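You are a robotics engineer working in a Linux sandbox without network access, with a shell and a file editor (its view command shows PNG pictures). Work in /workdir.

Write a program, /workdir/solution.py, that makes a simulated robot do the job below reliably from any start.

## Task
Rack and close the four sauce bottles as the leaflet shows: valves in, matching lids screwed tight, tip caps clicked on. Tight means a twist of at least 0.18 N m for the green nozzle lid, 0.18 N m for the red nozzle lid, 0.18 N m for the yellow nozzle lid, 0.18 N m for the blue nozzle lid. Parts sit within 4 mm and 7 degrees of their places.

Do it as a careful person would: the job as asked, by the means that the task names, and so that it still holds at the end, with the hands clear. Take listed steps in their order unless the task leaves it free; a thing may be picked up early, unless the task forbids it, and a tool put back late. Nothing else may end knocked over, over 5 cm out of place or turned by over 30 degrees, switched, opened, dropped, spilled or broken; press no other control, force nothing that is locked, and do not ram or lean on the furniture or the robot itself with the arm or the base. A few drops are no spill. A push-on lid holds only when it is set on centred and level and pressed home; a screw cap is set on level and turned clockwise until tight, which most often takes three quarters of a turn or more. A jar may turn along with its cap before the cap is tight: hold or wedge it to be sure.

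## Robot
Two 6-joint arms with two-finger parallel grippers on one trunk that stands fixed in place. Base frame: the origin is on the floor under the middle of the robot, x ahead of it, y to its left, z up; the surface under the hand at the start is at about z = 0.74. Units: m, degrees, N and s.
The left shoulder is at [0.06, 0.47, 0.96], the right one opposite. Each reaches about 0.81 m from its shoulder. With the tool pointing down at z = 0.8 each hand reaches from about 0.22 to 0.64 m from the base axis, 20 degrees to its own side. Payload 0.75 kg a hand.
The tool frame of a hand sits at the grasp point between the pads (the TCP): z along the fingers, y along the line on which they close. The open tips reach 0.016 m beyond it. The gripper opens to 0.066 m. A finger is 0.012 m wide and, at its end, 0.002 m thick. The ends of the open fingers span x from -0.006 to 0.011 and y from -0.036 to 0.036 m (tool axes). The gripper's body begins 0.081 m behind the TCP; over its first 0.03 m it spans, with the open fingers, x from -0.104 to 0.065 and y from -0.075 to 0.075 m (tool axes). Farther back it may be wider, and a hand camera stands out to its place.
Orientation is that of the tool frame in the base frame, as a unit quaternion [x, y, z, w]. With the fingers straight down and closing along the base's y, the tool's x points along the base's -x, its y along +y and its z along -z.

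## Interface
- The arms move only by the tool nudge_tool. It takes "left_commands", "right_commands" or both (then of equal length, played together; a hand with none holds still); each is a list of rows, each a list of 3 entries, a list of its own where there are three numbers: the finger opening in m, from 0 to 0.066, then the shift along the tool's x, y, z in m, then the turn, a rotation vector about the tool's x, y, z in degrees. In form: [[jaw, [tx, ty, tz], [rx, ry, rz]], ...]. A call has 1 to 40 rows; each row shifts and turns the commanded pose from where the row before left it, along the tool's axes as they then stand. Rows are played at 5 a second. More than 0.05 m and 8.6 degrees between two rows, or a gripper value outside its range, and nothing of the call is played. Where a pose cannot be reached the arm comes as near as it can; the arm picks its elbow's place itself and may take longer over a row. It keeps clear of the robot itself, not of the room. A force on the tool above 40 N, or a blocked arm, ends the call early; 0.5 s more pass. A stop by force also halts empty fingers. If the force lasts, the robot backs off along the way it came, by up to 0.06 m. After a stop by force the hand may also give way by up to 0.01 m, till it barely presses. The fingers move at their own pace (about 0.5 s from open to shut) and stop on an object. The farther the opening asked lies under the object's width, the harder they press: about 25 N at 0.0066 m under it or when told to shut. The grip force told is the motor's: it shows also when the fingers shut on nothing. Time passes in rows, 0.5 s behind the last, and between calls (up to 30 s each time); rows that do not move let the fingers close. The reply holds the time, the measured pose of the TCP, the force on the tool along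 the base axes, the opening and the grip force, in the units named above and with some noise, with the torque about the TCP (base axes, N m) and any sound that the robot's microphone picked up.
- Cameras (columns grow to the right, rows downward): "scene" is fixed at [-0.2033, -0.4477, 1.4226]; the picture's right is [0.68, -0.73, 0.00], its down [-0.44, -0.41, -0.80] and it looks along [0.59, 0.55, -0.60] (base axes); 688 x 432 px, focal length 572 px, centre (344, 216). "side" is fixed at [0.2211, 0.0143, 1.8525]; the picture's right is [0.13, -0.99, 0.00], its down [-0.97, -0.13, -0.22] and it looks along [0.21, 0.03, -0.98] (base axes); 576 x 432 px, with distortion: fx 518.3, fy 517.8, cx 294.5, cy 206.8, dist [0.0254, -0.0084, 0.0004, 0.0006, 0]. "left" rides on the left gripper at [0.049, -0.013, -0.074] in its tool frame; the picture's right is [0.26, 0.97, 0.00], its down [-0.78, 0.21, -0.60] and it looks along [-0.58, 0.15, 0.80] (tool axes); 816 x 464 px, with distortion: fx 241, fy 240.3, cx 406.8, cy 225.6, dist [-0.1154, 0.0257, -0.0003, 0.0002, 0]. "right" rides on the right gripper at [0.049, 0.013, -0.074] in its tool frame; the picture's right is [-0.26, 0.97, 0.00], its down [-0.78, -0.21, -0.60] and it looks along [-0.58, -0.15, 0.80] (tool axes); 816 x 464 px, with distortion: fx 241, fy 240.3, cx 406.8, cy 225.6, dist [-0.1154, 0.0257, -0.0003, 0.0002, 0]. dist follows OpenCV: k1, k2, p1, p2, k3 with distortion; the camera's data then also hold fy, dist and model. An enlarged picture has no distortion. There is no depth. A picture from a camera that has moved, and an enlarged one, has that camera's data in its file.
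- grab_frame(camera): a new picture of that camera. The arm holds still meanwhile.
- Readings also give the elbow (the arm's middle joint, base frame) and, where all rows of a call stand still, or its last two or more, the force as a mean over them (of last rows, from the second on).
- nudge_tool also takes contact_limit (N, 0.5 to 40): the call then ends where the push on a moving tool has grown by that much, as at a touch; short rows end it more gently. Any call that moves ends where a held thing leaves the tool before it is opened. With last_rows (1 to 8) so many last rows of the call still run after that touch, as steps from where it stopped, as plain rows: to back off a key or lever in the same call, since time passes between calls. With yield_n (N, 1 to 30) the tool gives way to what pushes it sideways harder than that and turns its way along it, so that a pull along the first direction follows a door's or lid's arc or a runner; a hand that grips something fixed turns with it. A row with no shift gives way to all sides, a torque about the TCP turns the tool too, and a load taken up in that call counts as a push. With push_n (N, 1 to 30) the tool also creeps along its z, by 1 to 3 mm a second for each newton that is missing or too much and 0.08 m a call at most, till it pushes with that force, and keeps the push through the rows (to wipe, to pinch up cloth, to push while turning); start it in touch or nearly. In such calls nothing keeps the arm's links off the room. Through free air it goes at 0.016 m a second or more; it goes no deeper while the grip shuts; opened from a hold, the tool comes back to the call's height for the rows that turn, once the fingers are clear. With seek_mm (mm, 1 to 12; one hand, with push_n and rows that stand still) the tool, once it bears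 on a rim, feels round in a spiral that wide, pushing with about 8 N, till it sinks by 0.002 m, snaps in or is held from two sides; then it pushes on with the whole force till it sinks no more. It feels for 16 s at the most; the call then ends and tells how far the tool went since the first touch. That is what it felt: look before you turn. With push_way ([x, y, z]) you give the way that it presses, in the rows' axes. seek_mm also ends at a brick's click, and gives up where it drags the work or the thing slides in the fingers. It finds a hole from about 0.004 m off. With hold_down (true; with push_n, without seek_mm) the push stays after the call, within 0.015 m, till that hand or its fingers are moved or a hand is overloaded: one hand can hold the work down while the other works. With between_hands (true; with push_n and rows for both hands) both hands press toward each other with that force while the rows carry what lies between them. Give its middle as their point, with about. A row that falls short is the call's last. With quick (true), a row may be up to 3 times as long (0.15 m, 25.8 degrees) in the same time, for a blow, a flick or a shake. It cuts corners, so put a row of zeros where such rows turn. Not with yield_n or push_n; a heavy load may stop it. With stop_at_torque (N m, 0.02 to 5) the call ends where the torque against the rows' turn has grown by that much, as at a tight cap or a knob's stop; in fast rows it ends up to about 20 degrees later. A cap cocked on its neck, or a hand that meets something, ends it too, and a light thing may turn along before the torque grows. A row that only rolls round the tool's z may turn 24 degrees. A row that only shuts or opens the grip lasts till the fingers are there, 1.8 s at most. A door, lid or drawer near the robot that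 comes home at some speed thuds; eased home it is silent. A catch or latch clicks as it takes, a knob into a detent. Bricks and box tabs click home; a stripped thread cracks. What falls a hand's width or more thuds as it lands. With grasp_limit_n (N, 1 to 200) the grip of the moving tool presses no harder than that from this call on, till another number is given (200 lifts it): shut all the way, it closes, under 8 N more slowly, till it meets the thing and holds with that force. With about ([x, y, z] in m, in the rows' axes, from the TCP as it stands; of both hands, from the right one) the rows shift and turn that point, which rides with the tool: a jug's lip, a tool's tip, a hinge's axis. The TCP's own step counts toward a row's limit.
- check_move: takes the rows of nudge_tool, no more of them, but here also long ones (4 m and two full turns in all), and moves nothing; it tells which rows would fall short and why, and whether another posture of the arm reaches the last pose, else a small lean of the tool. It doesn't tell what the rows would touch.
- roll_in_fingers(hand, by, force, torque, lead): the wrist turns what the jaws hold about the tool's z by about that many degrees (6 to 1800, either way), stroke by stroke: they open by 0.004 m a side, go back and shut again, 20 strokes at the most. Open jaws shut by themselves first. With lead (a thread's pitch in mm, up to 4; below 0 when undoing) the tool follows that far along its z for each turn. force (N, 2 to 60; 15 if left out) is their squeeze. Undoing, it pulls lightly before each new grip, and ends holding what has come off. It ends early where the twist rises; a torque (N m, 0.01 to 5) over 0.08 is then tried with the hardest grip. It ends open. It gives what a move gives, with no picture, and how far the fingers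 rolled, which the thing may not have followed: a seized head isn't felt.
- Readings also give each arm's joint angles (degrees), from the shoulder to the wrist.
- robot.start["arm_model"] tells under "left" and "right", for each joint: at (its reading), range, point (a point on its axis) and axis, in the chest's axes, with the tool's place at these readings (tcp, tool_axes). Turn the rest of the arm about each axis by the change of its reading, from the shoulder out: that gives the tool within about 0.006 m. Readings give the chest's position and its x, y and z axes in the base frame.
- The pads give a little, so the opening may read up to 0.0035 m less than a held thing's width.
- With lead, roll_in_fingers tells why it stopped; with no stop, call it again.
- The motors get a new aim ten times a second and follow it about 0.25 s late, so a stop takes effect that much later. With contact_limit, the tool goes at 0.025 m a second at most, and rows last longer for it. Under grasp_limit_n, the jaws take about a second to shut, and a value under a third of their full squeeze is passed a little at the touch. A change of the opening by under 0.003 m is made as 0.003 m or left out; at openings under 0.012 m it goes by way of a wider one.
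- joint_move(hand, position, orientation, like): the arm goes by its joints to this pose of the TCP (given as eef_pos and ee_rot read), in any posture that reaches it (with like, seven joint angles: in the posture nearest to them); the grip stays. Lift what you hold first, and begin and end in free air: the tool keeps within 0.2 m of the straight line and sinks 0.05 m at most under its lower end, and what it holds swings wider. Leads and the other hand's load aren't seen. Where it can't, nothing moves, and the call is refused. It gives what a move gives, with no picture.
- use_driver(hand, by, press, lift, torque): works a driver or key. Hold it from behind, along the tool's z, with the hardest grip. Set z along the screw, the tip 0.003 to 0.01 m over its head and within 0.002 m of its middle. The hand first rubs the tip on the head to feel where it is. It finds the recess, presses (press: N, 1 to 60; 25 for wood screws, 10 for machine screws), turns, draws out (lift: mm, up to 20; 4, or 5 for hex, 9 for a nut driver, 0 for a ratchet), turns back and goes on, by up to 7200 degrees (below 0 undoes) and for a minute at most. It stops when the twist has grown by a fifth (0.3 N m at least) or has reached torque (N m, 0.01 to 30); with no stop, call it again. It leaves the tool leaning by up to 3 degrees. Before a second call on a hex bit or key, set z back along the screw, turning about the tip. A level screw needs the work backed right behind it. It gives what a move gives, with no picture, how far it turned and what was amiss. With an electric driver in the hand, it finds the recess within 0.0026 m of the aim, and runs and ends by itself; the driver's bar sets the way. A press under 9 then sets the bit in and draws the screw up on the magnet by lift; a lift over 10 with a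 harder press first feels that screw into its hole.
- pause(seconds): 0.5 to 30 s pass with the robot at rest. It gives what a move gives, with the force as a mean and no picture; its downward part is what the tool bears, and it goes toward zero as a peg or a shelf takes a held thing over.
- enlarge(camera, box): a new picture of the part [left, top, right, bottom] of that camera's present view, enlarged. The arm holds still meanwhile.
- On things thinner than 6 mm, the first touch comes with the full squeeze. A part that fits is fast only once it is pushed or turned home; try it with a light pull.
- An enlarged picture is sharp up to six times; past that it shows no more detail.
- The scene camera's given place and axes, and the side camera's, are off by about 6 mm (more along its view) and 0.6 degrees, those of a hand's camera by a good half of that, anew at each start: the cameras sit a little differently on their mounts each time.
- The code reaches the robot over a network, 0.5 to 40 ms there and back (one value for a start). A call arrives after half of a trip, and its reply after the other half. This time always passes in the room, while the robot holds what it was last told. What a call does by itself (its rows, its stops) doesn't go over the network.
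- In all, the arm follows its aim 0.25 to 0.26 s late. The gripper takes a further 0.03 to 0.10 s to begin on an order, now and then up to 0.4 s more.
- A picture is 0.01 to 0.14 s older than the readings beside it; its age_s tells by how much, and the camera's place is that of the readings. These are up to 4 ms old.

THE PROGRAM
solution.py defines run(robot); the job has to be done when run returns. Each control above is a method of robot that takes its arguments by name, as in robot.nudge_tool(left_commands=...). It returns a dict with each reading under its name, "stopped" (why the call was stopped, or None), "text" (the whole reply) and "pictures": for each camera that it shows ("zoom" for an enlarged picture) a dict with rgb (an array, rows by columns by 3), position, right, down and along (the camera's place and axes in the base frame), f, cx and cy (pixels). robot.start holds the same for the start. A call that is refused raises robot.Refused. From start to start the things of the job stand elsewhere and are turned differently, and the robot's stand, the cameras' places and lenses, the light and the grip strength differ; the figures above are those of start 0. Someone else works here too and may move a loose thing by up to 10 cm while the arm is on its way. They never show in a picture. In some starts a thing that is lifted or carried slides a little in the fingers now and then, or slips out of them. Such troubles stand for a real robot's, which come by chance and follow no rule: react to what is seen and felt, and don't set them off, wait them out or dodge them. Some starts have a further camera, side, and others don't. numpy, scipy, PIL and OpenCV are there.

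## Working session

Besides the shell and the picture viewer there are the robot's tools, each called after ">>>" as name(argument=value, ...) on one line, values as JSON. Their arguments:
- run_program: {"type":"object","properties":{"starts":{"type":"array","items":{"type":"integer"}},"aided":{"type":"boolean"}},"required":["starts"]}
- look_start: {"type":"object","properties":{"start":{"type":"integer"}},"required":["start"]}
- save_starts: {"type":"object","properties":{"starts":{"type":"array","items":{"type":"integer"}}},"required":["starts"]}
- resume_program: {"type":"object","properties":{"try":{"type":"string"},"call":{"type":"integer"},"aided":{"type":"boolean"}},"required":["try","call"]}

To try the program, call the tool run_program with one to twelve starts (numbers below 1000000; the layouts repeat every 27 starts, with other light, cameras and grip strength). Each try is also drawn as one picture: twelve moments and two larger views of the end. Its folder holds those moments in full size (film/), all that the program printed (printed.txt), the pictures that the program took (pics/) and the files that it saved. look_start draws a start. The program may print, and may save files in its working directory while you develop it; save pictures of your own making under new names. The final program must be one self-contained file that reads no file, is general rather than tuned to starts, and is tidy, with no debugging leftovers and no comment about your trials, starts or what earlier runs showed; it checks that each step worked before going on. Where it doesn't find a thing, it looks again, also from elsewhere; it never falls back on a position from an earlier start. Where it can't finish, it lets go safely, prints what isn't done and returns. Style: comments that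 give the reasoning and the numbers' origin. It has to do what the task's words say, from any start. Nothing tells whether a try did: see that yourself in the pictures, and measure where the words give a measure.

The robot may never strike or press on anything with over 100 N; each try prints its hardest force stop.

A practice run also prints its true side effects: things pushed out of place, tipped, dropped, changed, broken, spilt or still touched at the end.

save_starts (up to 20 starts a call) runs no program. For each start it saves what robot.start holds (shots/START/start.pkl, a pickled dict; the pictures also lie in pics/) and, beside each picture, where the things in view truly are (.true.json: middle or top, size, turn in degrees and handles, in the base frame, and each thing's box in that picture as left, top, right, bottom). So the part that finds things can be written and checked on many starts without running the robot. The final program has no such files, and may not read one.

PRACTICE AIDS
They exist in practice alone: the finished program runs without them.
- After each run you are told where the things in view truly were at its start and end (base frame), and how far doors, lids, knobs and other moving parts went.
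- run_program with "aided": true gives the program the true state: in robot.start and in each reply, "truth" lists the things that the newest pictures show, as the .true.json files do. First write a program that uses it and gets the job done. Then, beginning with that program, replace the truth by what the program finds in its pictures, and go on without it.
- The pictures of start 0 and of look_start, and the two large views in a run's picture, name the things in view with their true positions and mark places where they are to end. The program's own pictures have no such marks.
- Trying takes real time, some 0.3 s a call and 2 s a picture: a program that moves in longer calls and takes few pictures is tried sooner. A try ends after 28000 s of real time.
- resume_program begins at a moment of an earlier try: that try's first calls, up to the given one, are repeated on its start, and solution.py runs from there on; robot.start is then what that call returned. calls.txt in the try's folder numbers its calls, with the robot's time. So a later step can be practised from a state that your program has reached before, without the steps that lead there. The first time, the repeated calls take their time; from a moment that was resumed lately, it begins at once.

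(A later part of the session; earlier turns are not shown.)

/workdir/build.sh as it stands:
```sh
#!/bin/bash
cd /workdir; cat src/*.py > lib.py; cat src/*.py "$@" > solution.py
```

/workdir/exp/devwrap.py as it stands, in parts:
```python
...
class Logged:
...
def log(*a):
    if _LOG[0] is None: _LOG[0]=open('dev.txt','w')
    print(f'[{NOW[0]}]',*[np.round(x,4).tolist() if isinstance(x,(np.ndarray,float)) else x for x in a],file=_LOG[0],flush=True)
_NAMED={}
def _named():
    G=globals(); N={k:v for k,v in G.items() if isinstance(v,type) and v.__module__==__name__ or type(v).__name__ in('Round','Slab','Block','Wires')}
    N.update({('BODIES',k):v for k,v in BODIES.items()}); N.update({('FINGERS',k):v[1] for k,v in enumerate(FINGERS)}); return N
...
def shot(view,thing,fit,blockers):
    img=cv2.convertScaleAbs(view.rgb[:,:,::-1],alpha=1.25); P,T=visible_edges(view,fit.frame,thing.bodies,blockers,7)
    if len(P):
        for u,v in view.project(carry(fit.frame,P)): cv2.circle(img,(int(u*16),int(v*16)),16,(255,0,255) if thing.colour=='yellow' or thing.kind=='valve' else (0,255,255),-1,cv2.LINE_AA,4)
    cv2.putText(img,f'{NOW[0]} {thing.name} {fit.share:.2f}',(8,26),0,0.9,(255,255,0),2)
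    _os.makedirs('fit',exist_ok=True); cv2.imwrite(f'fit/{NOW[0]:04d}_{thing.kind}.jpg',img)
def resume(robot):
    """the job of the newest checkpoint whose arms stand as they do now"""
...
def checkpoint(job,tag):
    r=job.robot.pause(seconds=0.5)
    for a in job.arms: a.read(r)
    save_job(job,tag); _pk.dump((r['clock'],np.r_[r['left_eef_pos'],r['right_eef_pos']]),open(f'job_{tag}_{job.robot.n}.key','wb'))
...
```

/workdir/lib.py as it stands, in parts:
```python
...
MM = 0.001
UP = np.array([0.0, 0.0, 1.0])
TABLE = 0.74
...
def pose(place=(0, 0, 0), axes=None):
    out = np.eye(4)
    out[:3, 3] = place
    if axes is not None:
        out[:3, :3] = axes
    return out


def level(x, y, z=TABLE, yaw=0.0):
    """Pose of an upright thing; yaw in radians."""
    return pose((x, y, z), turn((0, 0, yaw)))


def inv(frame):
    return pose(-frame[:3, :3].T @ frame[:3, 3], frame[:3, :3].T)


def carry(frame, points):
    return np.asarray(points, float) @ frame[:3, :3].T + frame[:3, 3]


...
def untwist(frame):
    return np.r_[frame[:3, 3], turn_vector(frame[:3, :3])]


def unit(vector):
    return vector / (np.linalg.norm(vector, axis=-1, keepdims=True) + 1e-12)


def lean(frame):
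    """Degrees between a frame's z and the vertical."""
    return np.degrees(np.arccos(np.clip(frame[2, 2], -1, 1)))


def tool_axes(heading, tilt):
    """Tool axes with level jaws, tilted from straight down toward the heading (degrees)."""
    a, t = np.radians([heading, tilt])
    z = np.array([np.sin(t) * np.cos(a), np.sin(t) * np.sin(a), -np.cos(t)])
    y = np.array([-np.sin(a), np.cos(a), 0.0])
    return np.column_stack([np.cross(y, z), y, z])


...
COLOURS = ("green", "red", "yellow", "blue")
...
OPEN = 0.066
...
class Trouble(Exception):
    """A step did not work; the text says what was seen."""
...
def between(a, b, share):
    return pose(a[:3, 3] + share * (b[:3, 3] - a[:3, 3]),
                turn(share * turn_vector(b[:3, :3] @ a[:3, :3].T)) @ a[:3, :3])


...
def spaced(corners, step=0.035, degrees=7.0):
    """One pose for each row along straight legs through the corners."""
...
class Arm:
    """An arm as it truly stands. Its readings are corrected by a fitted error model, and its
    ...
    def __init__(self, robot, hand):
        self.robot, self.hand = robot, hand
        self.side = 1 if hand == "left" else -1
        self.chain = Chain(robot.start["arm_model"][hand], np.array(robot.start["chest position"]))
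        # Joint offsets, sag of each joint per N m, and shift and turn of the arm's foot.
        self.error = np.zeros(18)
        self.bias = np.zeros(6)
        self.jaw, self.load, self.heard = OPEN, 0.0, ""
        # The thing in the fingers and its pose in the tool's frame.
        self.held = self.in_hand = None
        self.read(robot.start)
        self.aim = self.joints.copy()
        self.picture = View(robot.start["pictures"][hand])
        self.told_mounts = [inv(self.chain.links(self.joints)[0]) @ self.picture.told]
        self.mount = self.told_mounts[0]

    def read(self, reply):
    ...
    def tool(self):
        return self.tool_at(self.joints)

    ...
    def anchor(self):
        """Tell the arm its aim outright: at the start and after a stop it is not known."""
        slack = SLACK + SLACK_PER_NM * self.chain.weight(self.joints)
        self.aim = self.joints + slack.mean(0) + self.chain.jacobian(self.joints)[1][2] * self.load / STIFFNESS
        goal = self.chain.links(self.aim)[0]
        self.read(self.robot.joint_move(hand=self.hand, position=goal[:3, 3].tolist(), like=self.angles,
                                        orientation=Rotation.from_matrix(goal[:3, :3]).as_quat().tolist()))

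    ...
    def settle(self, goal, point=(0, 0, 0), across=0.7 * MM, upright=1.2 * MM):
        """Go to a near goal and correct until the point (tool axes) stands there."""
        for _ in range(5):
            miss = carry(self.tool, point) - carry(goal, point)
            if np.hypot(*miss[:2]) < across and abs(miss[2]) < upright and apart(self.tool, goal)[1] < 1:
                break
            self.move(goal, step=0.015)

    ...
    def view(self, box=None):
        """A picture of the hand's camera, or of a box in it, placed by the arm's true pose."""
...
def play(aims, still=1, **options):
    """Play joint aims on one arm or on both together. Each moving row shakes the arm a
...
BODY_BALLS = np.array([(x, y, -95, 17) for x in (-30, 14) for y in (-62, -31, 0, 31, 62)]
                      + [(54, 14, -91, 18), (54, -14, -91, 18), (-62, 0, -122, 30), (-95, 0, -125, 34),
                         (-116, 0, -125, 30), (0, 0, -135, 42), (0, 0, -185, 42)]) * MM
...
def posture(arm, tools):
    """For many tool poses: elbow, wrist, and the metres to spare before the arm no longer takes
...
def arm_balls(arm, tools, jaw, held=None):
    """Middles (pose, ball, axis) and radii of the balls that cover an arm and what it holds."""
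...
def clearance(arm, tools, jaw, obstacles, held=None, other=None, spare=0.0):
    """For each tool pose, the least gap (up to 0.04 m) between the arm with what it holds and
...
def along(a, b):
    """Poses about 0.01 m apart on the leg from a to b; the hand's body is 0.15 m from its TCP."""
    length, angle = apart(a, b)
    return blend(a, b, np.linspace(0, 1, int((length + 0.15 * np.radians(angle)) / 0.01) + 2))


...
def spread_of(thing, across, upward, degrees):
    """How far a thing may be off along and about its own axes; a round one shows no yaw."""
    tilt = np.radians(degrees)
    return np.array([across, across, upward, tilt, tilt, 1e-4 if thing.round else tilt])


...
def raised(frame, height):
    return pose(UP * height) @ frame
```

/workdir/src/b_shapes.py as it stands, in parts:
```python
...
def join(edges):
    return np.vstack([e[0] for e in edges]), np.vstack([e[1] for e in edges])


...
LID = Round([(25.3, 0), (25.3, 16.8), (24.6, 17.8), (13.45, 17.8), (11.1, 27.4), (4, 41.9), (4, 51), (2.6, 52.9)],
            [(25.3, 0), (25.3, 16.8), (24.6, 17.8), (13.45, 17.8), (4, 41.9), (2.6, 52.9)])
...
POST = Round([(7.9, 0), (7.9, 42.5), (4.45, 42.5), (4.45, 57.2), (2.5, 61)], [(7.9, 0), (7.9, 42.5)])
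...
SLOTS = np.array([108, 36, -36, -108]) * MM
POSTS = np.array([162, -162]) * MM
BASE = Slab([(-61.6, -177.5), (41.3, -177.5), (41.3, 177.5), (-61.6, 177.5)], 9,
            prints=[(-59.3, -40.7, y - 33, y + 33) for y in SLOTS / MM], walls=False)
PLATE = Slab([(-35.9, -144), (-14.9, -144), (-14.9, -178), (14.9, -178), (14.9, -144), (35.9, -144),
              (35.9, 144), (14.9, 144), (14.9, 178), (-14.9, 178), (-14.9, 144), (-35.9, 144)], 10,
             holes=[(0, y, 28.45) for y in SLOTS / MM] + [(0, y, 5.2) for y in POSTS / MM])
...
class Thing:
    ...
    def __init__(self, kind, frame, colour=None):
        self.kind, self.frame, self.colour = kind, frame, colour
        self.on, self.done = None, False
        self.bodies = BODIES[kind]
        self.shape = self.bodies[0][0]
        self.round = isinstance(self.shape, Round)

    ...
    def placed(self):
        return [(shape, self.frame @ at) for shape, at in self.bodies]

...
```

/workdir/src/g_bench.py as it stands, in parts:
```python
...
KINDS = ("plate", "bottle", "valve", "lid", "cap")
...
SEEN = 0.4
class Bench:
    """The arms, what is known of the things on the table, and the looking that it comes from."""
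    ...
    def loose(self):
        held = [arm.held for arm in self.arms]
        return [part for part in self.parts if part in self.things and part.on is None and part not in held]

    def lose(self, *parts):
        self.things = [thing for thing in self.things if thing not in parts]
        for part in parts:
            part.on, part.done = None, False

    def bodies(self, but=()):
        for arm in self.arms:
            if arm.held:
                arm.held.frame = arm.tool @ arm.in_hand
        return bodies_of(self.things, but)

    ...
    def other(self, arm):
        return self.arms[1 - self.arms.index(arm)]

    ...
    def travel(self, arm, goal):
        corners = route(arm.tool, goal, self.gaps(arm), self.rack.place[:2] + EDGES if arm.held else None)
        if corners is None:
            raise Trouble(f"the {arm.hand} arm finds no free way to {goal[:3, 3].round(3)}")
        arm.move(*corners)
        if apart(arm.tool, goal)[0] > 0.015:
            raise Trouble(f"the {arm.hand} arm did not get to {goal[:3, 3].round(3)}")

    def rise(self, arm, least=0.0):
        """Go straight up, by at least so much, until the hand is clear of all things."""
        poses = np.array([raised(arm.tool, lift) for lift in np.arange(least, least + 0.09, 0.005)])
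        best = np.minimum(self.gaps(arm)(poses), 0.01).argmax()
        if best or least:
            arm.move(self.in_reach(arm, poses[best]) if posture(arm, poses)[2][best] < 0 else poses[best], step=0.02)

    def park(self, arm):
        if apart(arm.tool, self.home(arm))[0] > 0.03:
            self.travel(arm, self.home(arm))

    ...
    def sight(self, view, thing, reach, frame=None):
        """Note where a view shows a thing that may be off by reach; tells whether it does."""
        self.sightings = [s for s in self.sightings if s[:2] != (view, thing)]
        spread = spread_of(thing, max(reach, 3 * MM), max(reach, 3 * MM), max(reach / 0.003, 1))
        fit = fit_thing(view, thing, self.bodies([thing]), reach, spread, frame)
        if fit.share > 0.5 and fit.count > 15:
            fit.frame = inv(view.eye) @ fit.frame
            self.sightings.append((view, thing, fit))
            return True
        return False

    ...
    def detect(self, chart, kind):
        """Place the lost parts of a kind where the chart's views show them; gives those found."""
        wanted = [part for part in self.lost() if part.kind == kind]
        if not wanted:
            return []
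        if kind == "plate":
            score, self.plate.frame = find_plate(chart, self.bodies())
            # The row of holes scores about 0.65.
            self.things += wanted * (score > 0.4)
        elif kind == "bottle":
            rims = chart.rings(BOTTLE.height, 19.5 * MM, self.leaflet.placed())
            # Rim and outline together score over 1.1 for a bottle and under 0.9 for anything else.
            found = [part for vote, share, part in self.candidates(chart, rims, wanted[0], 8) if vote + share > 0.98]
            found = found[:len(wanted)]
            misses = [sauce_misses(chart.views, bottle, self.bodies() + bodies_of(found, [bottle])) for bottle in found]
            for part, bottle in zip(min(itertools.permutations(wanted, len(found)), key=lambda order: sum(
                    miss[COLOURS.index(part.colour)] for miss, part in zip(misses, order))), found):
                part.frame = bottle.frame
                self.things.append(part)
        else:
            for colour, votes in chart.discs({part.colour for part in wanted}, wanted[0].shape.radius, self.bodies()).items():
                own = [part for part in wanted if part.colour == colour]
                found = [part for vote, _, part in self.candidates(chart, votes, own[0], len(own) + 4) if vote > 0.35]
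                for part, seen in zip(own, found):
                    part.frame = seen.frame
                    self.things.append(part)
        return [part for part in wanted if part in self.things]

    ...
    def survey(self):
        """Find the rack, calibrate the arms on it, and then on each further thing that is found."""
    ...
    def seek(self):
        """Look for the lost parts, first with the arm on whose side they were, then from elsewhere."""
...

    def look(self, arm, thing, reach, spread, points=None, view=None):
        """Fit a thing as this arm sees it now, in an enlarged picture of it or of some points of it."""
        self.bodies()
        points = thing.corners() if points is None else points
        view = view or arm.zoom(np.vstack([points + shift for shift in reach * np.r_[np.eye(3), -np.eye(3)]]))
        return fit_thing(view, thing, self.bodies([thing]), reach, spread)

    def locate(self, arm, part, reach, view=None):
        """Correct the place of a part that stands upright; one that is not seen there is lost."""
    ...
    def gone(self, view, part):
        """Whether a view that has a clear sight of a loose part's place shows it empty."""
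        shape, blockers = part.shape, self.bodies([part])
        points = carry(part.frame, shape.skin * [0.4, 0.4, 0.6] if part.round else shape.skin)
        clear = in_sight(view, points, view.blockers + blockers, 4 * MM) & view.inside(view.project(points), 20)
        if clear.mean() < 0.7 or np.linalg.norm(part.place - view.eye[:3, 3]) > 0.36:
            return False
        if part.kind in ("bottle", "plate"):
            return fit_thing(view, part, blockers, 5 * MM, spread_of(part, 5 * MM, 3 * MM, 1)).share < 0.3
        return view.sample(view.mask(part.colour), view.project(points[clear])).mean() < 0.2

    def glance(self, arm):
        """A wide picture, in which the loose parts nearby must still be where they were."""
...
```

```bash
cd /workdir; cat > src/h_work.py <<'E'


# ------------------------------------------------------------- choosing grips

# The point of the pads that holds things, in the tool's frame.
PAD = np.array([4.5, 0, 11]) * MM
TILTS, HEADINGS = np.arange(0, 61, 5), np.arange(-180, 180, 10)
# Room around the hand: the least that will do, enough to look no further, and all that is of use.
LEAST, ENOUGH, AMPLE = 2.5 * MM, 7 * MM, 15 * MM


class Handling:
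    """How a kind of part is handled, in mm: how high on it the pads take it, their opening for
    that and the width that they then read; the height of its seat on the thing below, how far
    above that it begins to enter, and how far above it is clear of that thing; its weight in N."""

    def __init__(self, height, jaw, width, seat, entry, clear, weight=0.0):
        self.height, self.jaw, self.width, self.seat, self.entry, self.clear = (
            np.array([height, jaw, width, seat, entry, clear]) * MM)
        self.weight = weight


# A bottle is taken by its neck, a valve by its stem, a lid by its nozzle's cone. A bottle's seat is
# the base, under the plate; a lid's is where it rests on the thread before it is turned.
HANDLING = {"bottle": Handling(126, 62, 41.2, -42.5, 52.5, 66, 2.0), "valve": Handling(19, 32, 12.5, 125.3, 8.7, 21),
            "lid": Handling(26, 40, 24.2, 127, 9.2, 31), "cap": Handling(12, 34, 14.8, 43.5, 9.4, 21)}
# A tight lid's foot on its bottle.
TIGHT_AT = 120.5 * MM


def grip_pose(place, heading, tilt):
    axes = tool_axes(heading, tilt)
    return pose(place - axes @ PAD, axes)


GRIP_POSES = np.array([grip_pose(np.zeros(3), heading, tilt) for tilt in TILTS for heading in HEADINGS])


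def headroom(part):
    """How far above its grip the fingers wait: over the part, and over a lid that may stand beside it."""
    height = HANDLING[part.kind].height
    return max(part.shape.height - height + 0.014, TABLE + LID.height + 0.012 - part.place[2] - height)


def cone_height(tilt):
    """The height of PAD on a lid when the fingertips' lower corners all but rest on its top (17.8 mm)."""
    return (17.8 + 5 * np.cos(np.radians(tilt)) + 4.15 * np.sin(np.radians(tilt)) + 1.5) * MM


def off_bearing(arm, place):
    """Degrees by which each heading differs from the way from the arm's shoulder to a place."""
    x, y, _ = place - arm.chain.shoulder
    return np.abs((HEADINGS - np.degrees(np.arctan2(y, x)) + 180) % 360 - 180)


class Grips:
    """The room that each tilt and heading leaves an arm at a place, and the best heading for each tilt."""

    def __init__(self, arm, place, room):
        self.arm, self.place = arm, place
        # Where there is room anyway, a hand that points away from its shoulder is the steadiest.
        liking = np.where(off_bearing(arm, place) < 95, room - 3e-5 * off_bearing(arm, place), -2)
        self.headings, self.liking = HEADINGS[liking.argmax(1)], liking.max(1)
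        self.room = room[np.arange(len(TILTS)), liking.argmax(1)]


class Move:
    """The best way for one arm to take a part at one place and set it at another. The part stays
    upright, so the tilt is the same at both; near 20 degrees the camera sees the work best."""

    def __init__(self, take, put):
        liking = (np.minimum(take.liking, put.liking) + 0.2 * np.maximum(take.liking, put.liking)
                  - 5e-5 * np.abs(TILTS - 20))
        k = liking.argmax()
        self.arm, self.tilt, self.liking, self.room = take.arm, TILTS[k], liking[k], min(take.room[k], put.room[k])
        self.take_heading, self.put_heading, self.place = take.headings[k], put.headings[k], put.place


def best_move(takes, puts):
    return max(map(Move, takes, puts), key=lambda move: move.liking)


class Planner(Bench):
    """Chooses arms, grips and places."""

    def stack(self, place):
        return [thing for thing in self.things if thing.round and np.linalg.norm((thing.place - place)[:2]) < 0.015]

    def room(self, arm, poses, jaw, rise, but):
        """The room at each pose and up to rise above it. The fingertips have to come near the table, so that
        only counts for the hand's body; a nearly straight arm is unsteady, so its reach to spare counts too."""
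        obstacles = self.bodies(but) + self.furniture[1:]
        gaps = [clearance(arm, raised(poses, lift), jaw, obstacles) for lift in np.linspace(0, rise, 3)]
        body = (poses[:, 2, :3] @ BODY_BALLS[:, :3].T - BODY_BALLS[:, 3]).min(1) + poses[:, 2, 3] - TABLE
        return np.min([*gaps, body, 0.6 * posture(arm, poses)[2]], axis=0).clip(max=AMPLE)

    def grips(self, part, place, rise, but=()):
        """Each arm's grips on the part, were it at that place."""
        how = HANDLING[part.kind]
        poses, but = pose(place + UP * how.height) @ GRIP_POSES, [part, *but, *self.stack(place)]
        return [Grips(arm, place, self.room(arm, poses, how.jaw, rise, but).reshape(len(TILTS), -1)) for arm in self.arms]

    def takes(self, part, place=None, but=()):
        place = part.place if place is None else place
        return self.grips(part, place, headroom(part.at(pose(place))), but)

    def spots(self, part, near):
        """Free places for a part, well within the table's edges and 0.035 m apart, the nearest first."""
        grid = np.array(list(itertools.product(np.arange(-0.23, 0.17, 0.01), np.arange(-0.32, 0.38, 0.01), [0])))
        grid = grid + self.rack.place * [1, 1, 0] + UP * TABLE
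        free = np.min([shape.distance(carry(inv(at), grid + UP * 0.005))
                       for shape, at in self.bodies([part]) + self.furniture[1:]], axis=0)
        grid = grid[free > part.shape.radius + 0.035]
        while len(grid):
            spot = grid[np.linalg.norm((grid - near)[:, :2], axis=1).argmin()]
            grid = grid[np.linalg.norm(grid - spot, axis=1) > 0.035]
            yield spot

    def plan(self, part, seat, but=()):
        """The room on a part's way to its seat, and the first move of that way: to the seat itself,
        or to a spot where either arm can take it anew."""
        takes, puts = self.takes(part, but=but), self.grips(part, seat, HANDLING[part.kind].clear, but)
        move = best_move(takes, puts)
        best = (move.room, move)
        # A second move has its own risk, so it has to give 2 mm more room.
        hope = min(max(grips.room.max() for grips in both) for both in (takes, puts)) - 2 * MM
        between_arms = np.array([max(0.33, self.rack.place[0] - 0.2), 0, TABLE])
        for spot in itertools.islice(self.spots(part, between_arms), 10):
            if best[0] >= min(ENOUGH, hope):
                break
            there = self.takes(part, spot, but)
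            move = best_move(takes, there)
            best = max(best, (min(move.room, best_move(there, puts).room) - 2 * MM, move), key=lambda entry: entry[0])
        return best

    def in_the_way(self, room_without, places):
        """The loose parts near these places that have to go for room_without(parts) to be enough."""
        def distance(part):
            return min(np.linalg.norm((part.place - place)[:2]) for place in places)

        away = sorted((part for part in self.loose() if part.round and 0.01 < distance(part) < 0.25), key=distance)
        wanted = min(ENOUGH, room_without(away)) - 2 * MM
        for part in away[::-1]:
            if room_without([other for other in away if other is not part]) >= wanted:
                away.remove(part)
        return away

    def aside(self, part, room_without, others):
        """A move that takes a part to the nearest spot where it is in nobody's way."""
        takes, frame, wanted = self.takes(part), part.frame, min(ENOUGH, room_without([part] + others)) - 2 * MM
        for spot in itertools.islice(self.spots(part, part.place), 60):
            part.frame = level(*spot)
            helps = room_without(others) >= wanted
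            part.frame = frame
            if helps:
                move = best_move(takes, self.takes(part, spot))
                if move.room >= max(LEAST, min(ENOUGH, max(grips.room.max() for grips in takes)) - 2 * MM):
                    return move
        raise Trouble(f"the {part.name} is in the way, and there is no place for it")

    def plate_way(self):
        """The plate's poses: lifted, before the pins, over them (7 mm above their tips), and on the posts."""
        seat = self.rack.frame @ pose((0, 0, BASE.height + POST.profile[1, 1]))
        over = raised(seat, 0.026)
        return raised(self.plate.frame, over[2, 3] - self.plate.place[2]), pose((-0.03, 0, 0)) @ over, over, seat

    def plate_grips(self, but=()):
        """The room on the plate's way, and for each arm its grip across the tab at its own end."""
        corners = [self.plate.frame, *self.plate_way()]
        way = np.concatenate([along(a, b) for a, b in zip(corners, corners[1:])])
        but = [self.plate, self.rack, *but]
        skin = np.vstack([carry(frame, PLATE.skin) for frame in way])
        rooms, grips = [shape.distance(carry(inv(at), skin)).min() for shape, at in self.bodies(but)], {}
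        for arm in self.arms:
            choices = np.array([grip_pose(np.array([0, arm.side * 0.164, 0.008]), -90 * arm.side, tilt) for tilt in TILTS])
            room = self.room(arm, (way[:, None] @ choices).reshape(-1, 4, 4), TAB_JAW, 0.03, but)
            room = room.reshape(len(way), -1).min(0)
            best = (room - 5e-5 * np.abs(TILTS - 25)).argmax()
            rooms.append(room[best])
            grips[arm] = choices[best]
        return min(rooms), grips

    def strokes(self, lid):
        """The arm, the tilt, and the first and last heading that turn a lid farthest in one clockwise stroke."""
        headings, found = np.arange(175, -180, -5), []
        for arm, tilt in itertools.product(self.arms, TILTS):
            poses = np.array([grip_pose(lid.place + UP * (cone_height(tilt) - 0.006), h, tilt) for h in headings])
            free = self.room(arm, poses, HANDLING["lid"].jaw, 0.012, self.stack(lid.place)) > 5 * MM
            ends = np.flatnonzero(np.diff(np.r_[False, free, False])).reshape(-1, 2)
            for first, last in zip(headings[ends[:, 0]], headings[ends[:, 1] - 1]):
                # Over more than 120 degrees the arm's errors would drag the bottle about.
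                half = min(first - last, 120) / 2
                # An upright hand presses with less strain on its wrist.
                found.append((half - 0.25 * tilt, arm, tilt, (first + last) / 2 + half, (first + last) / 2 - half))
        found = [entry for entry in found if entry[3] - entry[4] >= 20]
        if not found:
            raise Trouble(f"no arm has room to turn the {lid.name}")
        return max(found, key=lambda entry: entry[0])[1:]


# The plate's tabs are 30 mm wide.
TAB, TAB_JAW = 0.0298, 0.052
E
cat > src/i_job.py <<'E'


# -------------------------------------------------------------------- the job

# The middle slots come first, while the outer ones still leave the hands room.
ORDER = ("red", "yellow", "green", "blue")
TRIES = 6
# Where a part is offered to its seat: where that is seen, twice, and then around it.
OFFERS = [np.zeros(3)] * 2 + [1.6 * MM * np.array([np.cos(a), np.sin(a), 0]) for a in np.radians([0, 180, 60, 240, 120, 300])]
# Pressed down, a bottle resists a twist with about 0.009 N m for each N: 12 N keep it still while
# its lid runs down the thread, and with 26 N it only turns along well past the 0.18 N m asked.
LIGHT_PRESS, HARD_PRESS = 12.0, 26.0
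# How much more than on the free thread the wrist must read for a lid to count as tight.
TWIST = 0.19


def holding(arm, place, heading):
    """The tool's pose with the held part upright at a place."""
    return level(*place, np.radians(heading)) @ inv(arm.in_hand)


def foot(arm):
    return carry(arm.tool, arm.in_hand[:3, 3])


def holds(arm):
    """Whether the fingers stand as far apart as the held part is wide."""
    kind = arm.held.kind
    return abs(arm.width - (TAB if kind == "plate" else HANDLING[kind].width)) < 6 * MM


def ramp(arm, goal, first, last):
    """Aims that change a downward push by 3 N a row; a sudden one would overshoot."""
    pushes = np.linspace(first, last, int(abs(last - first) / 3) + 2)[1:]
    return arm.aims([goal] * len(pushes), -np.outer(pushes, UP))


def plate_end(arm, frame):
    return carry(frame, list(itertools.product((-0.036, 0.036), (0.1 * arm.side, 0.18 * arm.side), (0, 0.01))))


class Job(Planner):
    """The steps of the leaflet, each with its check."""

    def part(self, kind, colour):
        return next(part for part in self.parts if (part.kind, part.colour) == (kind, colour))

    def carrier(self, kind, colour):
        """The thing that takes a part, and the seat in that thing's frame."""
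        seat = np.array([0, SLOTS[COLOURS.index(colour)] * (kind == "bottle"), HANDLING[kind].seat])
        return self.plate if kind == "bottle" else self.part("lid" if kind == "cap" else "bottle", colour), seat

    def seated(self, kind, colour):
        """The part of that kind that has been set on at that colour's slot, or None."""
        return next((part for part in self.parts if part.kind == kind and part.on is self.carrier(kind, colour)[0]
                     and part.colour in (colour, "orange")), None)

    def is_done(self, kind, colour):
        part = self.plate if kind == "plate" else self.seated(kind, colour)
        return part is not None and part.done

    # Taking and setting down.

    def look_held(self, arm):
        """Find how the part sits in the fingers. They centre it between them, but it may slide or swivel."""
        part = arm.held
        for reach, swivel in ((3 * MM, 2), (10 * MM, 8)):
            if not holds(arm):
                raise Trouble(f"the {part.name} is not in the fingers")
            spread = np.r_[reach, 1 * MM, reach, np.radians([0.8, swivel, 0.005])]
            fit = self.look(arm, part, reach, spread)
            if fit.share > SEEN:
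                arm.in_hand = inv(arm.tool) @ fit.frame
                return
        raise Trouble(f"the {part.name} is not seen in the fingers")

    def grasp(self, arm, part, tilt, heading):
        how = HANDLING[part.kind]

        def grip(lift=0.0):
            return grip_pose(part.place + UP * (how.height + lift), heading, tilt)

        self.park(self.other(arm))
        arm.jaw = how.jaw
        self.travel(arm, grip(headroom(part)))
        self.locate(arm, part, 6 * MM, self.glance(arm))
        arm.move(grip(headroom(part) - 0.005), grip(), step=0.015)
        self.locate(arm, part, 3 * MM)
        arm.settle(grip(), PAD, 1 * MM, 1 * MM)
        arm.grip(0.0, still=2)
        if abs(arm.width - how.width) > 4 * MM:
            raise Trouble(f"the fingers shut to {arm.width} m on the {part.name}")

    def fetch(self, part, move):
        arm = move.arm
        self.grasp(arm, part, move.tilt, move.take_heading)
        arm.held, arm.source, arm.load = part, (part.place.copy(), move.take_heading), HANDLING[part.kind].weight
        arm.in_hand = inv(arm.tool) @ level(*part.place, np.radians(move.take_heading))
        arm.in_hand[1, 3] = 0
        self.rise(arm, 0.02)
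        self.look_held(arm)

    def lower(self, arm, place, heading):
        """Lower the held part to a place where it is borne; aim 2 mm deeper, so that it does touch."""
        play({arm: arm.aims(spaced([arm.tool, holding(arm, place - UP * 2 * MM, heading)], 0.012))})

    def unload(self, arm):
        """From here on the part is borne by what it stands on, though the fingers are still shut."""
        arm.held.frame, arm.held, arm.load = level(*foot(arm)), None, 0.0

    def withdraw(self, arm, part):
        """Open, rise, and see that the part stands where it was left."""
        arm.jaw = HANDLING[part.kind].jaw
        play({arm: arm.aims([arm.tool])}, still=2)
        self.rise(arm, 0.02)
        self.locate(arm, part, 4 * MM)

    def set_down(self, arm, place, heading):
        part = arm.held
        self.travel(arm, holding(arm, place + UP * 0.02, heading))
        self.glance(arm)
        self.look_held(arm)
        self.lower(arm, place, heading)
        self.unload(arm)
        self.withdraw(arm, part)

    def make_room(self, room_without, places):
        away = self.in_the_way(room_without, places)
        while away:
            part = away.pop(0)
            move = self.aside(part, room_without, away)
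            self.fetch(part, move)
            self.set_down(move.arm, move.place, move.put_heading)

    # The plate. Its two holes fit their pins to 0.75 mm, so each hand guides its own end.

    def carry_plate(self, *frames):
        arms = [arm for arm in self.arms if arm.held]
        ends = [arm.tool @ arm.in_hand for arm in arms]
        way = spaced([between(ends[0], ends[-1], 0.5), *frames], 0.02, 3)
        play({arm: arm.aims([frame @ inv(arm.in_hand) for frame in way]) for arm in arms})

    def look_at_end(self, arm, frame, reach, degrees):
        """The plate's pose as this arm sees its own end."""
        spread = spread_of(self.plate, reach, 3 * MM, degrees)
        fit = self.look(arm, self.plate, reach, spread, plate_end(arm, frame), frame=frame)
        if fit.share < SEEN:
            self.lose(self.plate)
            raise Trouble("the plate is not seen where it was")
        return fit.frame

    def release_plate(self):
        for arm in self.arms:
            arm.held, arm.load, arm.jaw = None, 0.0, TAB_JAW
        play({arm: arm.aims([arm.tool]) for arm in self.arms}, still=2)
        play({arm: arm.aims(spaced([arm.tool, raised(arm.tool, 0.03)], 0.02)) for arm in self.arms})

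    def take_plate(self):
        ends = carry(self.plate.frame, np.outer(POSTS, [0, 1, 0]))
        if self.plate_grips()[0] < 5 * MM:
            self.make_room(lambda but: self.plate_grips(but)[0], [self.plate.place, self.rack.place, *ends])
        room, grips = self.plate_grips()
        if room < LEAST:
            raise Trouble("the hands have no room at the plate")
        for arm in self.arms:
            arm.jaw = TAB_JAW
            self.travel(arm, raised(self.plate.frame @ grips[arm], 0.03))
            self.glance(arm)
        seen = {arm: self.look_at_end(arm, self.plate.frame, 6 * MM, 0.6) for arm in self.arms}
        play({arm: arm.aims(spaced([arm.tool, raised(seen[arm] @ grips[arm], 0.018), seen[arm] @ grips[arm]], 0.012))
              for arm in self.arms})
        for arm in self.arms:
            arm.settle(seen[arm] @ grips[arm], PAD, 1 * MM)
            arm.jaw = 0.0
        play({arm: [] for arm in self.arms}, still=2)
        for arm in self.arms:
            arm.held, arm.in_hand, arm.load = self.plate, inv(arm.tool) @ seen[arm], 0.6

    def hang_plate(self, before, seat):
        """See both holes and both pins, and lower the one onto the other; tells whether both went on."""
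        self.carry_plate(before)
        holes, pins = {}, {}
        for arm in self.arms:
            if not holds(arm):
                raise Trouble(f"the plate is not in the {arm.hand} hand")
            arm.in_hand = inv(arm.tool) @ self.look_at_end(arm, arm.tool @ arm.in_hand, 4 * MM, 2)
            post = self.rack.placed()[1 + self.arms.index(arm)][1]
            fit = self.look(arm, self.rack, 4 * MM, spread_of(self.rack, 4 * MM, 3 * MM, 0.4),
                            carry(post, POST.corners * [3, 2, 1.1]))
            if fit.share < SEEN:
                raise Trouble("the rack's posts are not seen where they were")
            holes[arm] = carry(arm.in_hand, (0, arm.side * POSTS[0], 0))
            pins[arm] = carry(fit.frame @ inv(self.rack.frame) @ seat, (0, arm.side * POSTS[0], 0))

        def bring(height):
            aims = {}
            for arm in self.arms:
                goal = seat @ inv(arm.in_hand)
                goal[:3, 3] += pins[arm] + UP * height - carry(goal, holes[arm])
                aims[arm] = arm.aims(spaced([arm.tool, goal], 0.01))
            play(aims)
            return max(carry(arm.tool, holes[arm])[2] - pins[arm][2] for arm in self.arms)

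        # The pins stand 18.5 mm over the posts.
        for height in (0.026, 0.022, 0.022):
            bring(height)
        if bring(0.011) < 0.015 and bring(-0.003) < 0.003:
            return True
        bring(0.026)
        return False

    def mount_plate(self):
        if self.plate not in self.things:
            raise Trouble("the plate is not to be seen")
        self.take_plate()
        origin = level(*self.plate.place[:2], yaw=np.arctan2(self.plate.frame[1, 0], self.plate.frame[0, 0]))
        lifted, before, _, seat = self.plate_way()
        try:
            self.carry_plate(lifted)
            if not any(self.hang_plate(before, seat) for _ in range(4)):
                raise Trouble("the plate does not go onto the pins")
        except Trouble:
            for arm in self.arms:
                arm.held = arm.held if holds(arm) else None
            if any(arm.held for arm in self.arms):
                self.carry_plate(raised(self.plate.frame, max(0, lifted[2, 3] - self.plate.place[2])), lifted, origin)
            self.release_plate()
            self.lose(self.plate)
            raise
        self.release_plate()
        self.plate.frame, self.plate.on = seat, self.rack
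        for arm in self.arms:
            off = plate_end(arm, self.look_at_end(arm, seat, 4 * MM, 1)) - plate_end(arm, seat)
            if np.linalg.norm(off.mean(0)) > 7 * MM:
                raise Trouble("the plate does not lie on its posts")
        self.plate.done = True

    # The round parts.

    def find_seat(self, arm, carrier, seat, entry):
        """Where this arm sees the seat: straight under the mouth, since that is what the part must meet."""
        mouth = seat + UP * entry
        near = carrier.shape.skin[np.linalg.norm(carrier.shape.skin - mouth, axis=1) < (0.07 if carrier.round else 0.11)]
        for reach in (4 * MM, 8 * MM):
            fit = self.look(arm, carrier, reach, spread_of(carrier, reach, 3 * MM, 0.6), carry(carrier.frame, near))
            if fit.share > SEEN:
                if carrier.round:
                    self.shift_stack(carrier, carry(fit.frame, mouth) - carry(carrier.frame, mouth))
                return carry(fit.frame, mouth) - UP * entry
        raise Trouble(f"the {carrier.name} is not seen where it was")

    def shift_stack(self, part, shift):
        for thing in self.stack(part.place):
            thing.frame = pose(shift) @ thing.frame

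    def insert(self, arm, carrier, seat, heading):
        """Offer the held part to its seat until it goes in, and lower it there; gives the seat's place."""
        part = arm.held
        how = HANDLING[part.kind]
        self.travel(arm, holding(arm, carry(carrier.frame, seat) + UP * how.clear, heading))
        for offer in OFFERS:
            self.look_held(arm)
            place = self.find_seat(arm, carrier, seat, how.entry)
            mouth = place + offer + UP * how.entry
            ready = holding(arm, mouth + UP * 3.5 * MM, heading)
            arm.move(ready, step=0.01)
            arm.settle(ready, arm.in_hand[:3, 3], 0.6 * MM)
            # An aim 6.5 mm past a rim presses on it with no more than about 7 N.
            play({arm: arm.aims(spaced([arm.tool, holding(arm, mouth - UP * 6.5 * MM, heading)], 0.005))})
            if foot(arm)[2] < mouth[2] - 3.2 * MM:
                self.lower(arm, np.r_[foot(arm)[:2], place[2] + (part.kind == "cap") * 2 * MM], heading)
                self.look_held(arm)
                if np.linalg.norm(foot(arm) - place) < 5 * MM and lean(arm.tool @ arm.in_hand) < 7:
                    return place
            arm.move(raised(arm.tool, place[2] + how.clear - foot(arm)[2]), step=0.015)
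        raise Trouble(f"the {part.name} does not go onto the {carrier.name}")

    def set_on(self, part, move, carrier, seat):
        arm = move.arm
        arm.heard = ""
        try:
            place = self.insert(arm, carrier, seat, move.put_heading)
            self.unload(arm)
        except Trouble:
            # A part that slips out right over its seat may well have dropped into it.
            place = carry(carrier.frame, seat)
            if holds(arm) or np.linalg.norm((foot(arm) - place)[:2]) > 0.008:
                raise
            arm.held, arm.load, part.frame = None, 0.0, level(*place)
        part.on = carrier
        clicked = part.kind == "cap" and arm.width > 0.008 and self.click(arm)
        self.withdraw(arm, part)
        off = part.place - place
        if np.hypot(*off[:2]) > 4 * MM or abs(off[2]) > 4 * MM:
            part.on = None
            raise Trouble(f"the {part.name} is seen {off.round(4)} m off its seat")
        part.done = clicked or part.kind in ("bottle", "valve")

    def bring(self, kind, colour, patient):
        """Bring a part to its seat, by way of the table where no single grip will do."""
        carrier, seat = self.carrier(kind, colour)
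        for _ in range(4):
            parts = [part for part in self.loose() if part.kind == kind and part.colour in (colour, "orange")]
            if not parts:
                self.seek()
                raise Trouble(f"no {kind} for the {colour} slot is to be seen")
            place = carry(carrier.frame, seat)
            plans = [(part, *self.plan(part, place)) for part in parts]
            part, room, move = max(plans, key=lambda plan: min(plan[1], ENOUGH) + ENOUGH / 2 * (plan[2].place is place)
                                   - 0.002 * np.linalg.norm(plan[0].place - place))
            if room < (ENOUGH - 2 * MM if patient else LEAST):
                if patient:
                    return
                self.make_room(lambda but: self.plan(part, place, but)[0], [part.place, place])
                room, move = self.plan(part, place)
                if room <= 0:
                    raise Trouble(f"no hand has room for the {part.name}")
            self.fetch(part, move)
            if move.place is place:
                return self.set_on(part, move, carrier, seat)
            self.set_down(move.arm, move.place, move.put_heading)

    def click(self, arm):
        """Press the cap in the fingers home, each time harder; tells whether it was heard to snap."""
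        goal, push = raised(arm.tool, -1 * MM), 0
        for harder in (17, 24, 31):
            if "snap" not in arm.heard:
                play({arm: ramp(arm, goal, push, harder)}, still=2)
                push = harder
        play({arm: ramp(arm, arm.tool, push, 0)})
        return "snap" in arm.heard

    def press_cap(self, cap):
        takes = self.takes(cap)
        move = best_move(takes, takes)
        self.grasp(move.arm, cap, move.tilt, move.take_heading)
        move.arm.heard = ""
        cap.done = self.click(move.arm)
        self.withdraw(move.arm, cap)

    def stroke(self, arm, grip, first, last, press, readings):
        """Take the lid by its cone with the fingertips on its top, press, turn, and let go. Gives the
        twist at so many headings on the way."""
        play({arm: arm.aims([grip(first, 2 * MM), grip(first)], -2 * UP)})
        arm.grip(0.0, still=2)
        if abs(arm.width - HANDLING["lid"].width) > 4 * MM:
            raise Trouble(f"the fingers shut to {arm.width} m on a lid's cone")
        aims, twists = ramp(arm, grip(first), 2, press), []
        for a, b in itertools.pairwise(np.linspace(first, last, readings + 1)):
            headings = np.linspace(a, b, int((a - b) / 6) + 2)[1:]
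            play({arm: aims + arm.aims([grip(heading) for heading in headings], -press * UP)}, still=0)
            aims = []
            twists.append(arm.moment[2])
        play({arm: ramp(arm, arm.tool, press, 1)}, still=0)
        arm.jaw = HANDLING["lid"].jaw
        play({arm: arm.aims([arm.tool])})
        return twists

    def screw(self, lid):
        """Turn a lid down stroke by stroke until the twist has grown and the lid sits low on its bottle."""
        arm, tilt, first, last = self.strokes(lid)
        middle, span, bottle = (first + last) / 2, first - last, lid.on

        def grip(heading, lift=0.0):
            return grip_pose(lid.place + UP * (cone_height(tilt) + lift), heading, tilt)

        def swing(a, b):
            play({arm: arm.aims([grip(heading, 5 * MM) for heading in np.linspace(a, b, int(abs(a - b) / 7) + 2)])})

        self.park(self.other(arm))
        arm.jaw = HANDLING["lid"].jaw
        self.travel(arm, grip(middle, 0.04))
        self.follow(arm, lid)
        arm.move(grip(middle, 5 * MM), step=0.015)
        swing(middle, first)
        hard = []
        # The thread takes about 560 degrees; the twist on its first part is the wrist's own friction.
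        for _ in range(int(1100 / span) + 1):
            self.follow(arm, lid)
            if lid.turned + span <= 480:
                lid.free += self.stroke(arm, grip, first, last, LIGHT_PRESS, 1 + (span > 60))
            else:
                hard += self.stroke(arm, grip, first, last, lid.press, max(int(span / 18), 1))
            lid.turned += span
            if len(hard) >= 4 and np.mean(hard[-4:]) - np.median(lid.free[:6]) > TWIST:
                break
            swing(last, first)
        else:
            raise Trouble(f"the {lid.name} does not get tight")
        swing(last, middle)
        self.rise(arm, 0.02)
        self.follow(arm, lid)
        height = lid.place[2] - self.find_seat(arm, bottle, UP * TIGHT_AT, 0)[2]
        if abs(height) > 3 * MM:
            raise Trouble(f"the {lid.name} sticks {height:.4f} m above its seat")
        lid.done = True

    def follow(self, arm, lid):
        """See where a lid stands now; its bottle has some play in the rack and goes with it."""
        for reach in (4 * MM, 8 * MM):
            fit = self.look(arm, lid, reach, spread_of(lid, reach, 3 * MM, 1))
            if fit.share > SEEN:
                shift = fit.frame[:3, 3] - lid.place
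                self.shift_stack(lid, shift * [1, 1, 0])
                lid.frame = raised(lid.frame, shift[2])
                return
        raise Trouble(f"the {lid.name} is not seen on its bottle")

    def assemble(self, kind, colour, patient):
        if kind == "plate":
            return self.mount_plate()
        if self.seated(kind, colour) is None:
            self.bring(kind, colour, patient)
        part = self.seated(kind, colour)
        if part is not None and not part.done:
            self.screw(part) if kind == "lid" else self.press_cap(part)

    # The whole.

    def let_go(self, arm):
        """Put back what the arm holds, open, and go up clear of everything."""
        arm.anchor()
        if arm.held and not holds(arm):
            self.lose(arm.held)
            arm.held, arm.load = None, 0.0
        if arm.held:
            self.rise(arm)
            self.set_down(arm, *arm.source)
        arm.jaw = min(OPEN, max(arm.jaw, arm.width + 0.016))
        play({arm: arm.aims([arm.tool])}, still=2)
        self.rise(arm, max(0.02, 0.95 - arm.tool[2, 3]))

    def recover(self):
        known = list(self.things)
        for arm in self.arms:
            for _ in range(3):
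                try:
                    self.let_go(arm)
                    self.park(arm)
                    break
                except Trouble as trouble:
                    print(trouble)
        return known

    def work(self):
        self.survey()
        self.seek()
        for kind, below in zip(KINDS, (None, *KINDS)):
            for attempt, colour in itertools.product(range(TRIES), ORDER):
                if self.is_done(kind, colour) or below and not self.is_done(below, colour):
                    continue
                lost = self.lost()
                try:
                    self.assemble(kind, colour, attempt == 0)
                except Trouble as trouble:
                    print(trouble)
                    self.recover()
                    if set(self.lost()) - set(lost):
                        self.seek()
        for arm in self.arms:
            self.park(arm)


def run(robot):
    job = Job(robot)
    try:
        job.work()
    except Trouble as trouble:
        print(trouble)
        job.recover()
    missing = [f"{colour} {kind}" for kind in KINDS[1:] for colour in COLOURS if not job.is_done(kind, colour)]
    print("Not done: " + ", ".join(["plate"] * (not job.plate.done) + missing) if missing else "All four bottles are racked and closed.")
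E
python3 - <<'E'
def sub(path,a,b,cnt=1):
    s=open(path).read(); assert s.count(a)>=1,(path,a); open(path,'w').write(s.replace(a,b,cnt))
sub('src/g_bench.py','''    def look(self, arm, thing, reach, spread, points=None, view=None):''','''    def look(self, arm, thing, reach, spread, points=None, view=None, frame=None):''')
sub('src/g_bench.py','''self.bodies([thing]), reach, spread)

    def locate''','''self.bodies([thing]), reach, spread, frame)

    def locate''')
sub('src/g_bench.py','''        if clear.mean() < 0.7 or np.linalg.norm(part.place - view.eye[:3, 3]) > 0.36:
            return False
''','''        other, sight = self.other(view.arm), part.place - view.eye[:3, 3]
        middles, radii = arm_balls(other, other.tool[None], other.jaw)
        if clear.mean() < 0.7 or np.linalg.norm(sight) > 0.36 or any(
                np.linalg.norm(np.cross(middles[0] - view.eye[:3, 3], unit(sight)), axis=1) < radii + 0.03):
            return False
''')
sub('src/b_shapes.py','''        self.on, self.done = None, False
''','''        self.on, self.done = None, False
        self.turned, self.free, self.press = 0, [], 26.0
''')
sub('src/d_arm.py','''        # The thing in the fingers and its pose in the tool's frame.
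        self.held = self.in_hand = None''','''        # The thing in the fingers, its pose in the tool's frame, and the place and heading it was taken at.
        self.held = self.in_hand = self.source = None''')
E
cat > exp/hooks.py <<'E'


# ---- dev hooks: logging and checkpoints from outside
def _mm(v): return np.round(np.asarray(v)*1000,1).tolist()
def _wrap(cls,name,before=None,after=None):
    f=getattr(cls,name)
    def g(self,*a,**k):
        if before: before(self,*a,**k)
        r=f(self,*a,**k)
        if after: after(self,r,*a,**k)
        return r
    setattr(cls,name,g)
_print=print
def print(*a,**k):
    if k: return _print(*a,**k)
    log('!!',*a); _print(f'[{NOW[0]}]',*[str(x)[:150] for x in a])
_fit_thing=fit_thing; _LAST=[None]; SHOTS=True
def fit_thing(view,thing,blockers,*a,**k):
    r=_fit_thing(view,thing,blockers,*a,**k); _LAST[0]=(view,blockers,r); return r
def _look_after(self,fit,arm,thing,reach,spread,points=None,view=None,frame=None):
    log('  look',arm.hand[0],thing.name,'held' if arm.held is thing else '',round(fit.share,2),fit.count,(untwist(inv(thing.frame if frame is None else frame)@fit.frame)*np.repeat([1000,57.3],3)).round(1))
    if SHOTS: shot(_LAST[0][0],thing,fit,_LAST[0][1])
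_wrap(Bench,'look',None,_look_after)
def _gone_before(self,view,part): _LAST[0]=None
def _gone_after(self,r,view,part):
    if _LAST[0] is not None or r: log('  gone?',part.name,r,_LAST[0] and (round(_LAST[0][2].share,2),_LAST[0][2].count))
_wrap(Bench,'gone',_gone_before,_gone_after)
_wrap(Bench,'detect',None,lambda s,r,chart,kind: r and log('detect',[(p.name,_mm(p.place[:2])) for p in r]))
_wrap(Bench,'candidates',None,lambda s,r,chart,votes,like,count: log('  cand',like.name,[(round(a,2),round(b,2)) for a,b,c in r]))
_wrap(Bench,'seek',lambda s: s.lost() and log('SEEK',[p.name for p in s.lost()]))
_wrap(Job,'fetch',lambda s,p,m: log('FETCH',p.name,_mm(p.place),m.arm.hand,'tilt',m.tilt,'h',m.take_heading,m.put_heading,'room',_mm(m.room),'to',_mm(m.place)))
_wrap(Job,'grasp',None,lambda s,r,arm,p,t,h: log('  grasped w',_mm(arm.width),'sq',arm.squeeze,'pad-part',_mm(carry(arm.tool,PAD)-p.place)))
_wrap(Job,'lower',lambda s,arm,p,h: log('  lower from',_mm(foot(arm)-p)),lambda s,r,arm,p,h: log('  lowered',_mm(foot(arm)-p),arm.force))
_wrap(Job,'insert',None,lambda s,r,arm,*a: log('  inserted',_mm(foot(arm)-r),'lean',round(lean(arm.tool@arm.in_hand),1)))
_wrap(Job,'withdraw',None,lambda s,r,arm,p: log('  stands',p.name,_mm(p.place)))
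_wrap(Job,'click',None,lambda s,r,arm: log('  click',r,arm.force))
_wrap(Job,'strokes',None,lambda s,r,lid: log('STROKES',lid.name,r[0].hand,*r[1:]))
_wrap(Job,'stroke',None,lambda s,r,arm,grip,first,last,press,n: log('  stroke',press,r,'z',_mm(carry(grip(first),PAD)[2])))
_wrap(Job,'hang_plate',None,lambda s,r,*a: log('hang',r))
_wrap(Job,'plate_grips',None,lambda s,r,but=(): but or log('  plate room',_mm(r[0])))
_wrap(Job,'recover',lambda s: log('RECOVER'))
def _assemble_before(s,kind,colour,patient):
    if CHECKPOINTS and s.robot.n-s.__dict__.get('ck',-99)>20: s.ck=s.robot.n; s.sightings=[]; checkpoint(s,kind+colour)
    log('=====',kind,colour,'cpu',round(_tm.process_time()),'real',round(_tm.time()-s.robot.t0))
CHECKPOINTS=True
_wrap(Job,'assemble',_assemble_before)
_settle=Arm.settle
def _settle2(self,goal,point=(0,0,0),*a,**k):
    n=NOW[0]; _settle(self,goal,point,*a,**k); log('  settle',NOW[0]-n,_mm(carry(self.tool,point)-carry(goal,point)))
Arm.settle=_settle2
_survey=Bench.survey
Bench.survey=lambda s: None if s.leaflet else _survey(s)
_Job=Job; _run=run
def run(robot):
    global Job,JOB
    job=resume(robot) if robot.start['clock']>1 else None
    if job is None: R=Logged(robot); job=_Job(R); job.robot=R
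    JOB=job; Job=lambda r: job
    try: _run(job.robot)
    except Exception: _print(_tb.format_exc()[-900:]); log(_tb.format_exc())
    log('END cpu',round(_tm.process_time()),'real',round(_tm.time()-job.robot.t0))
E
sed -i 's/N={k:v for k,v in G.items() if isinstance(v,type)/N={k:v for k,v in G.items() if k!="Job" and isinstance(v,type)/' exp/devwrap.py
./build.sh exp/devwrap.py exp/hooks.py; python3 -c "import solution"; python3 -m pyflakes lib.py 2>/dev/null | head
```

```text
(no output)
```

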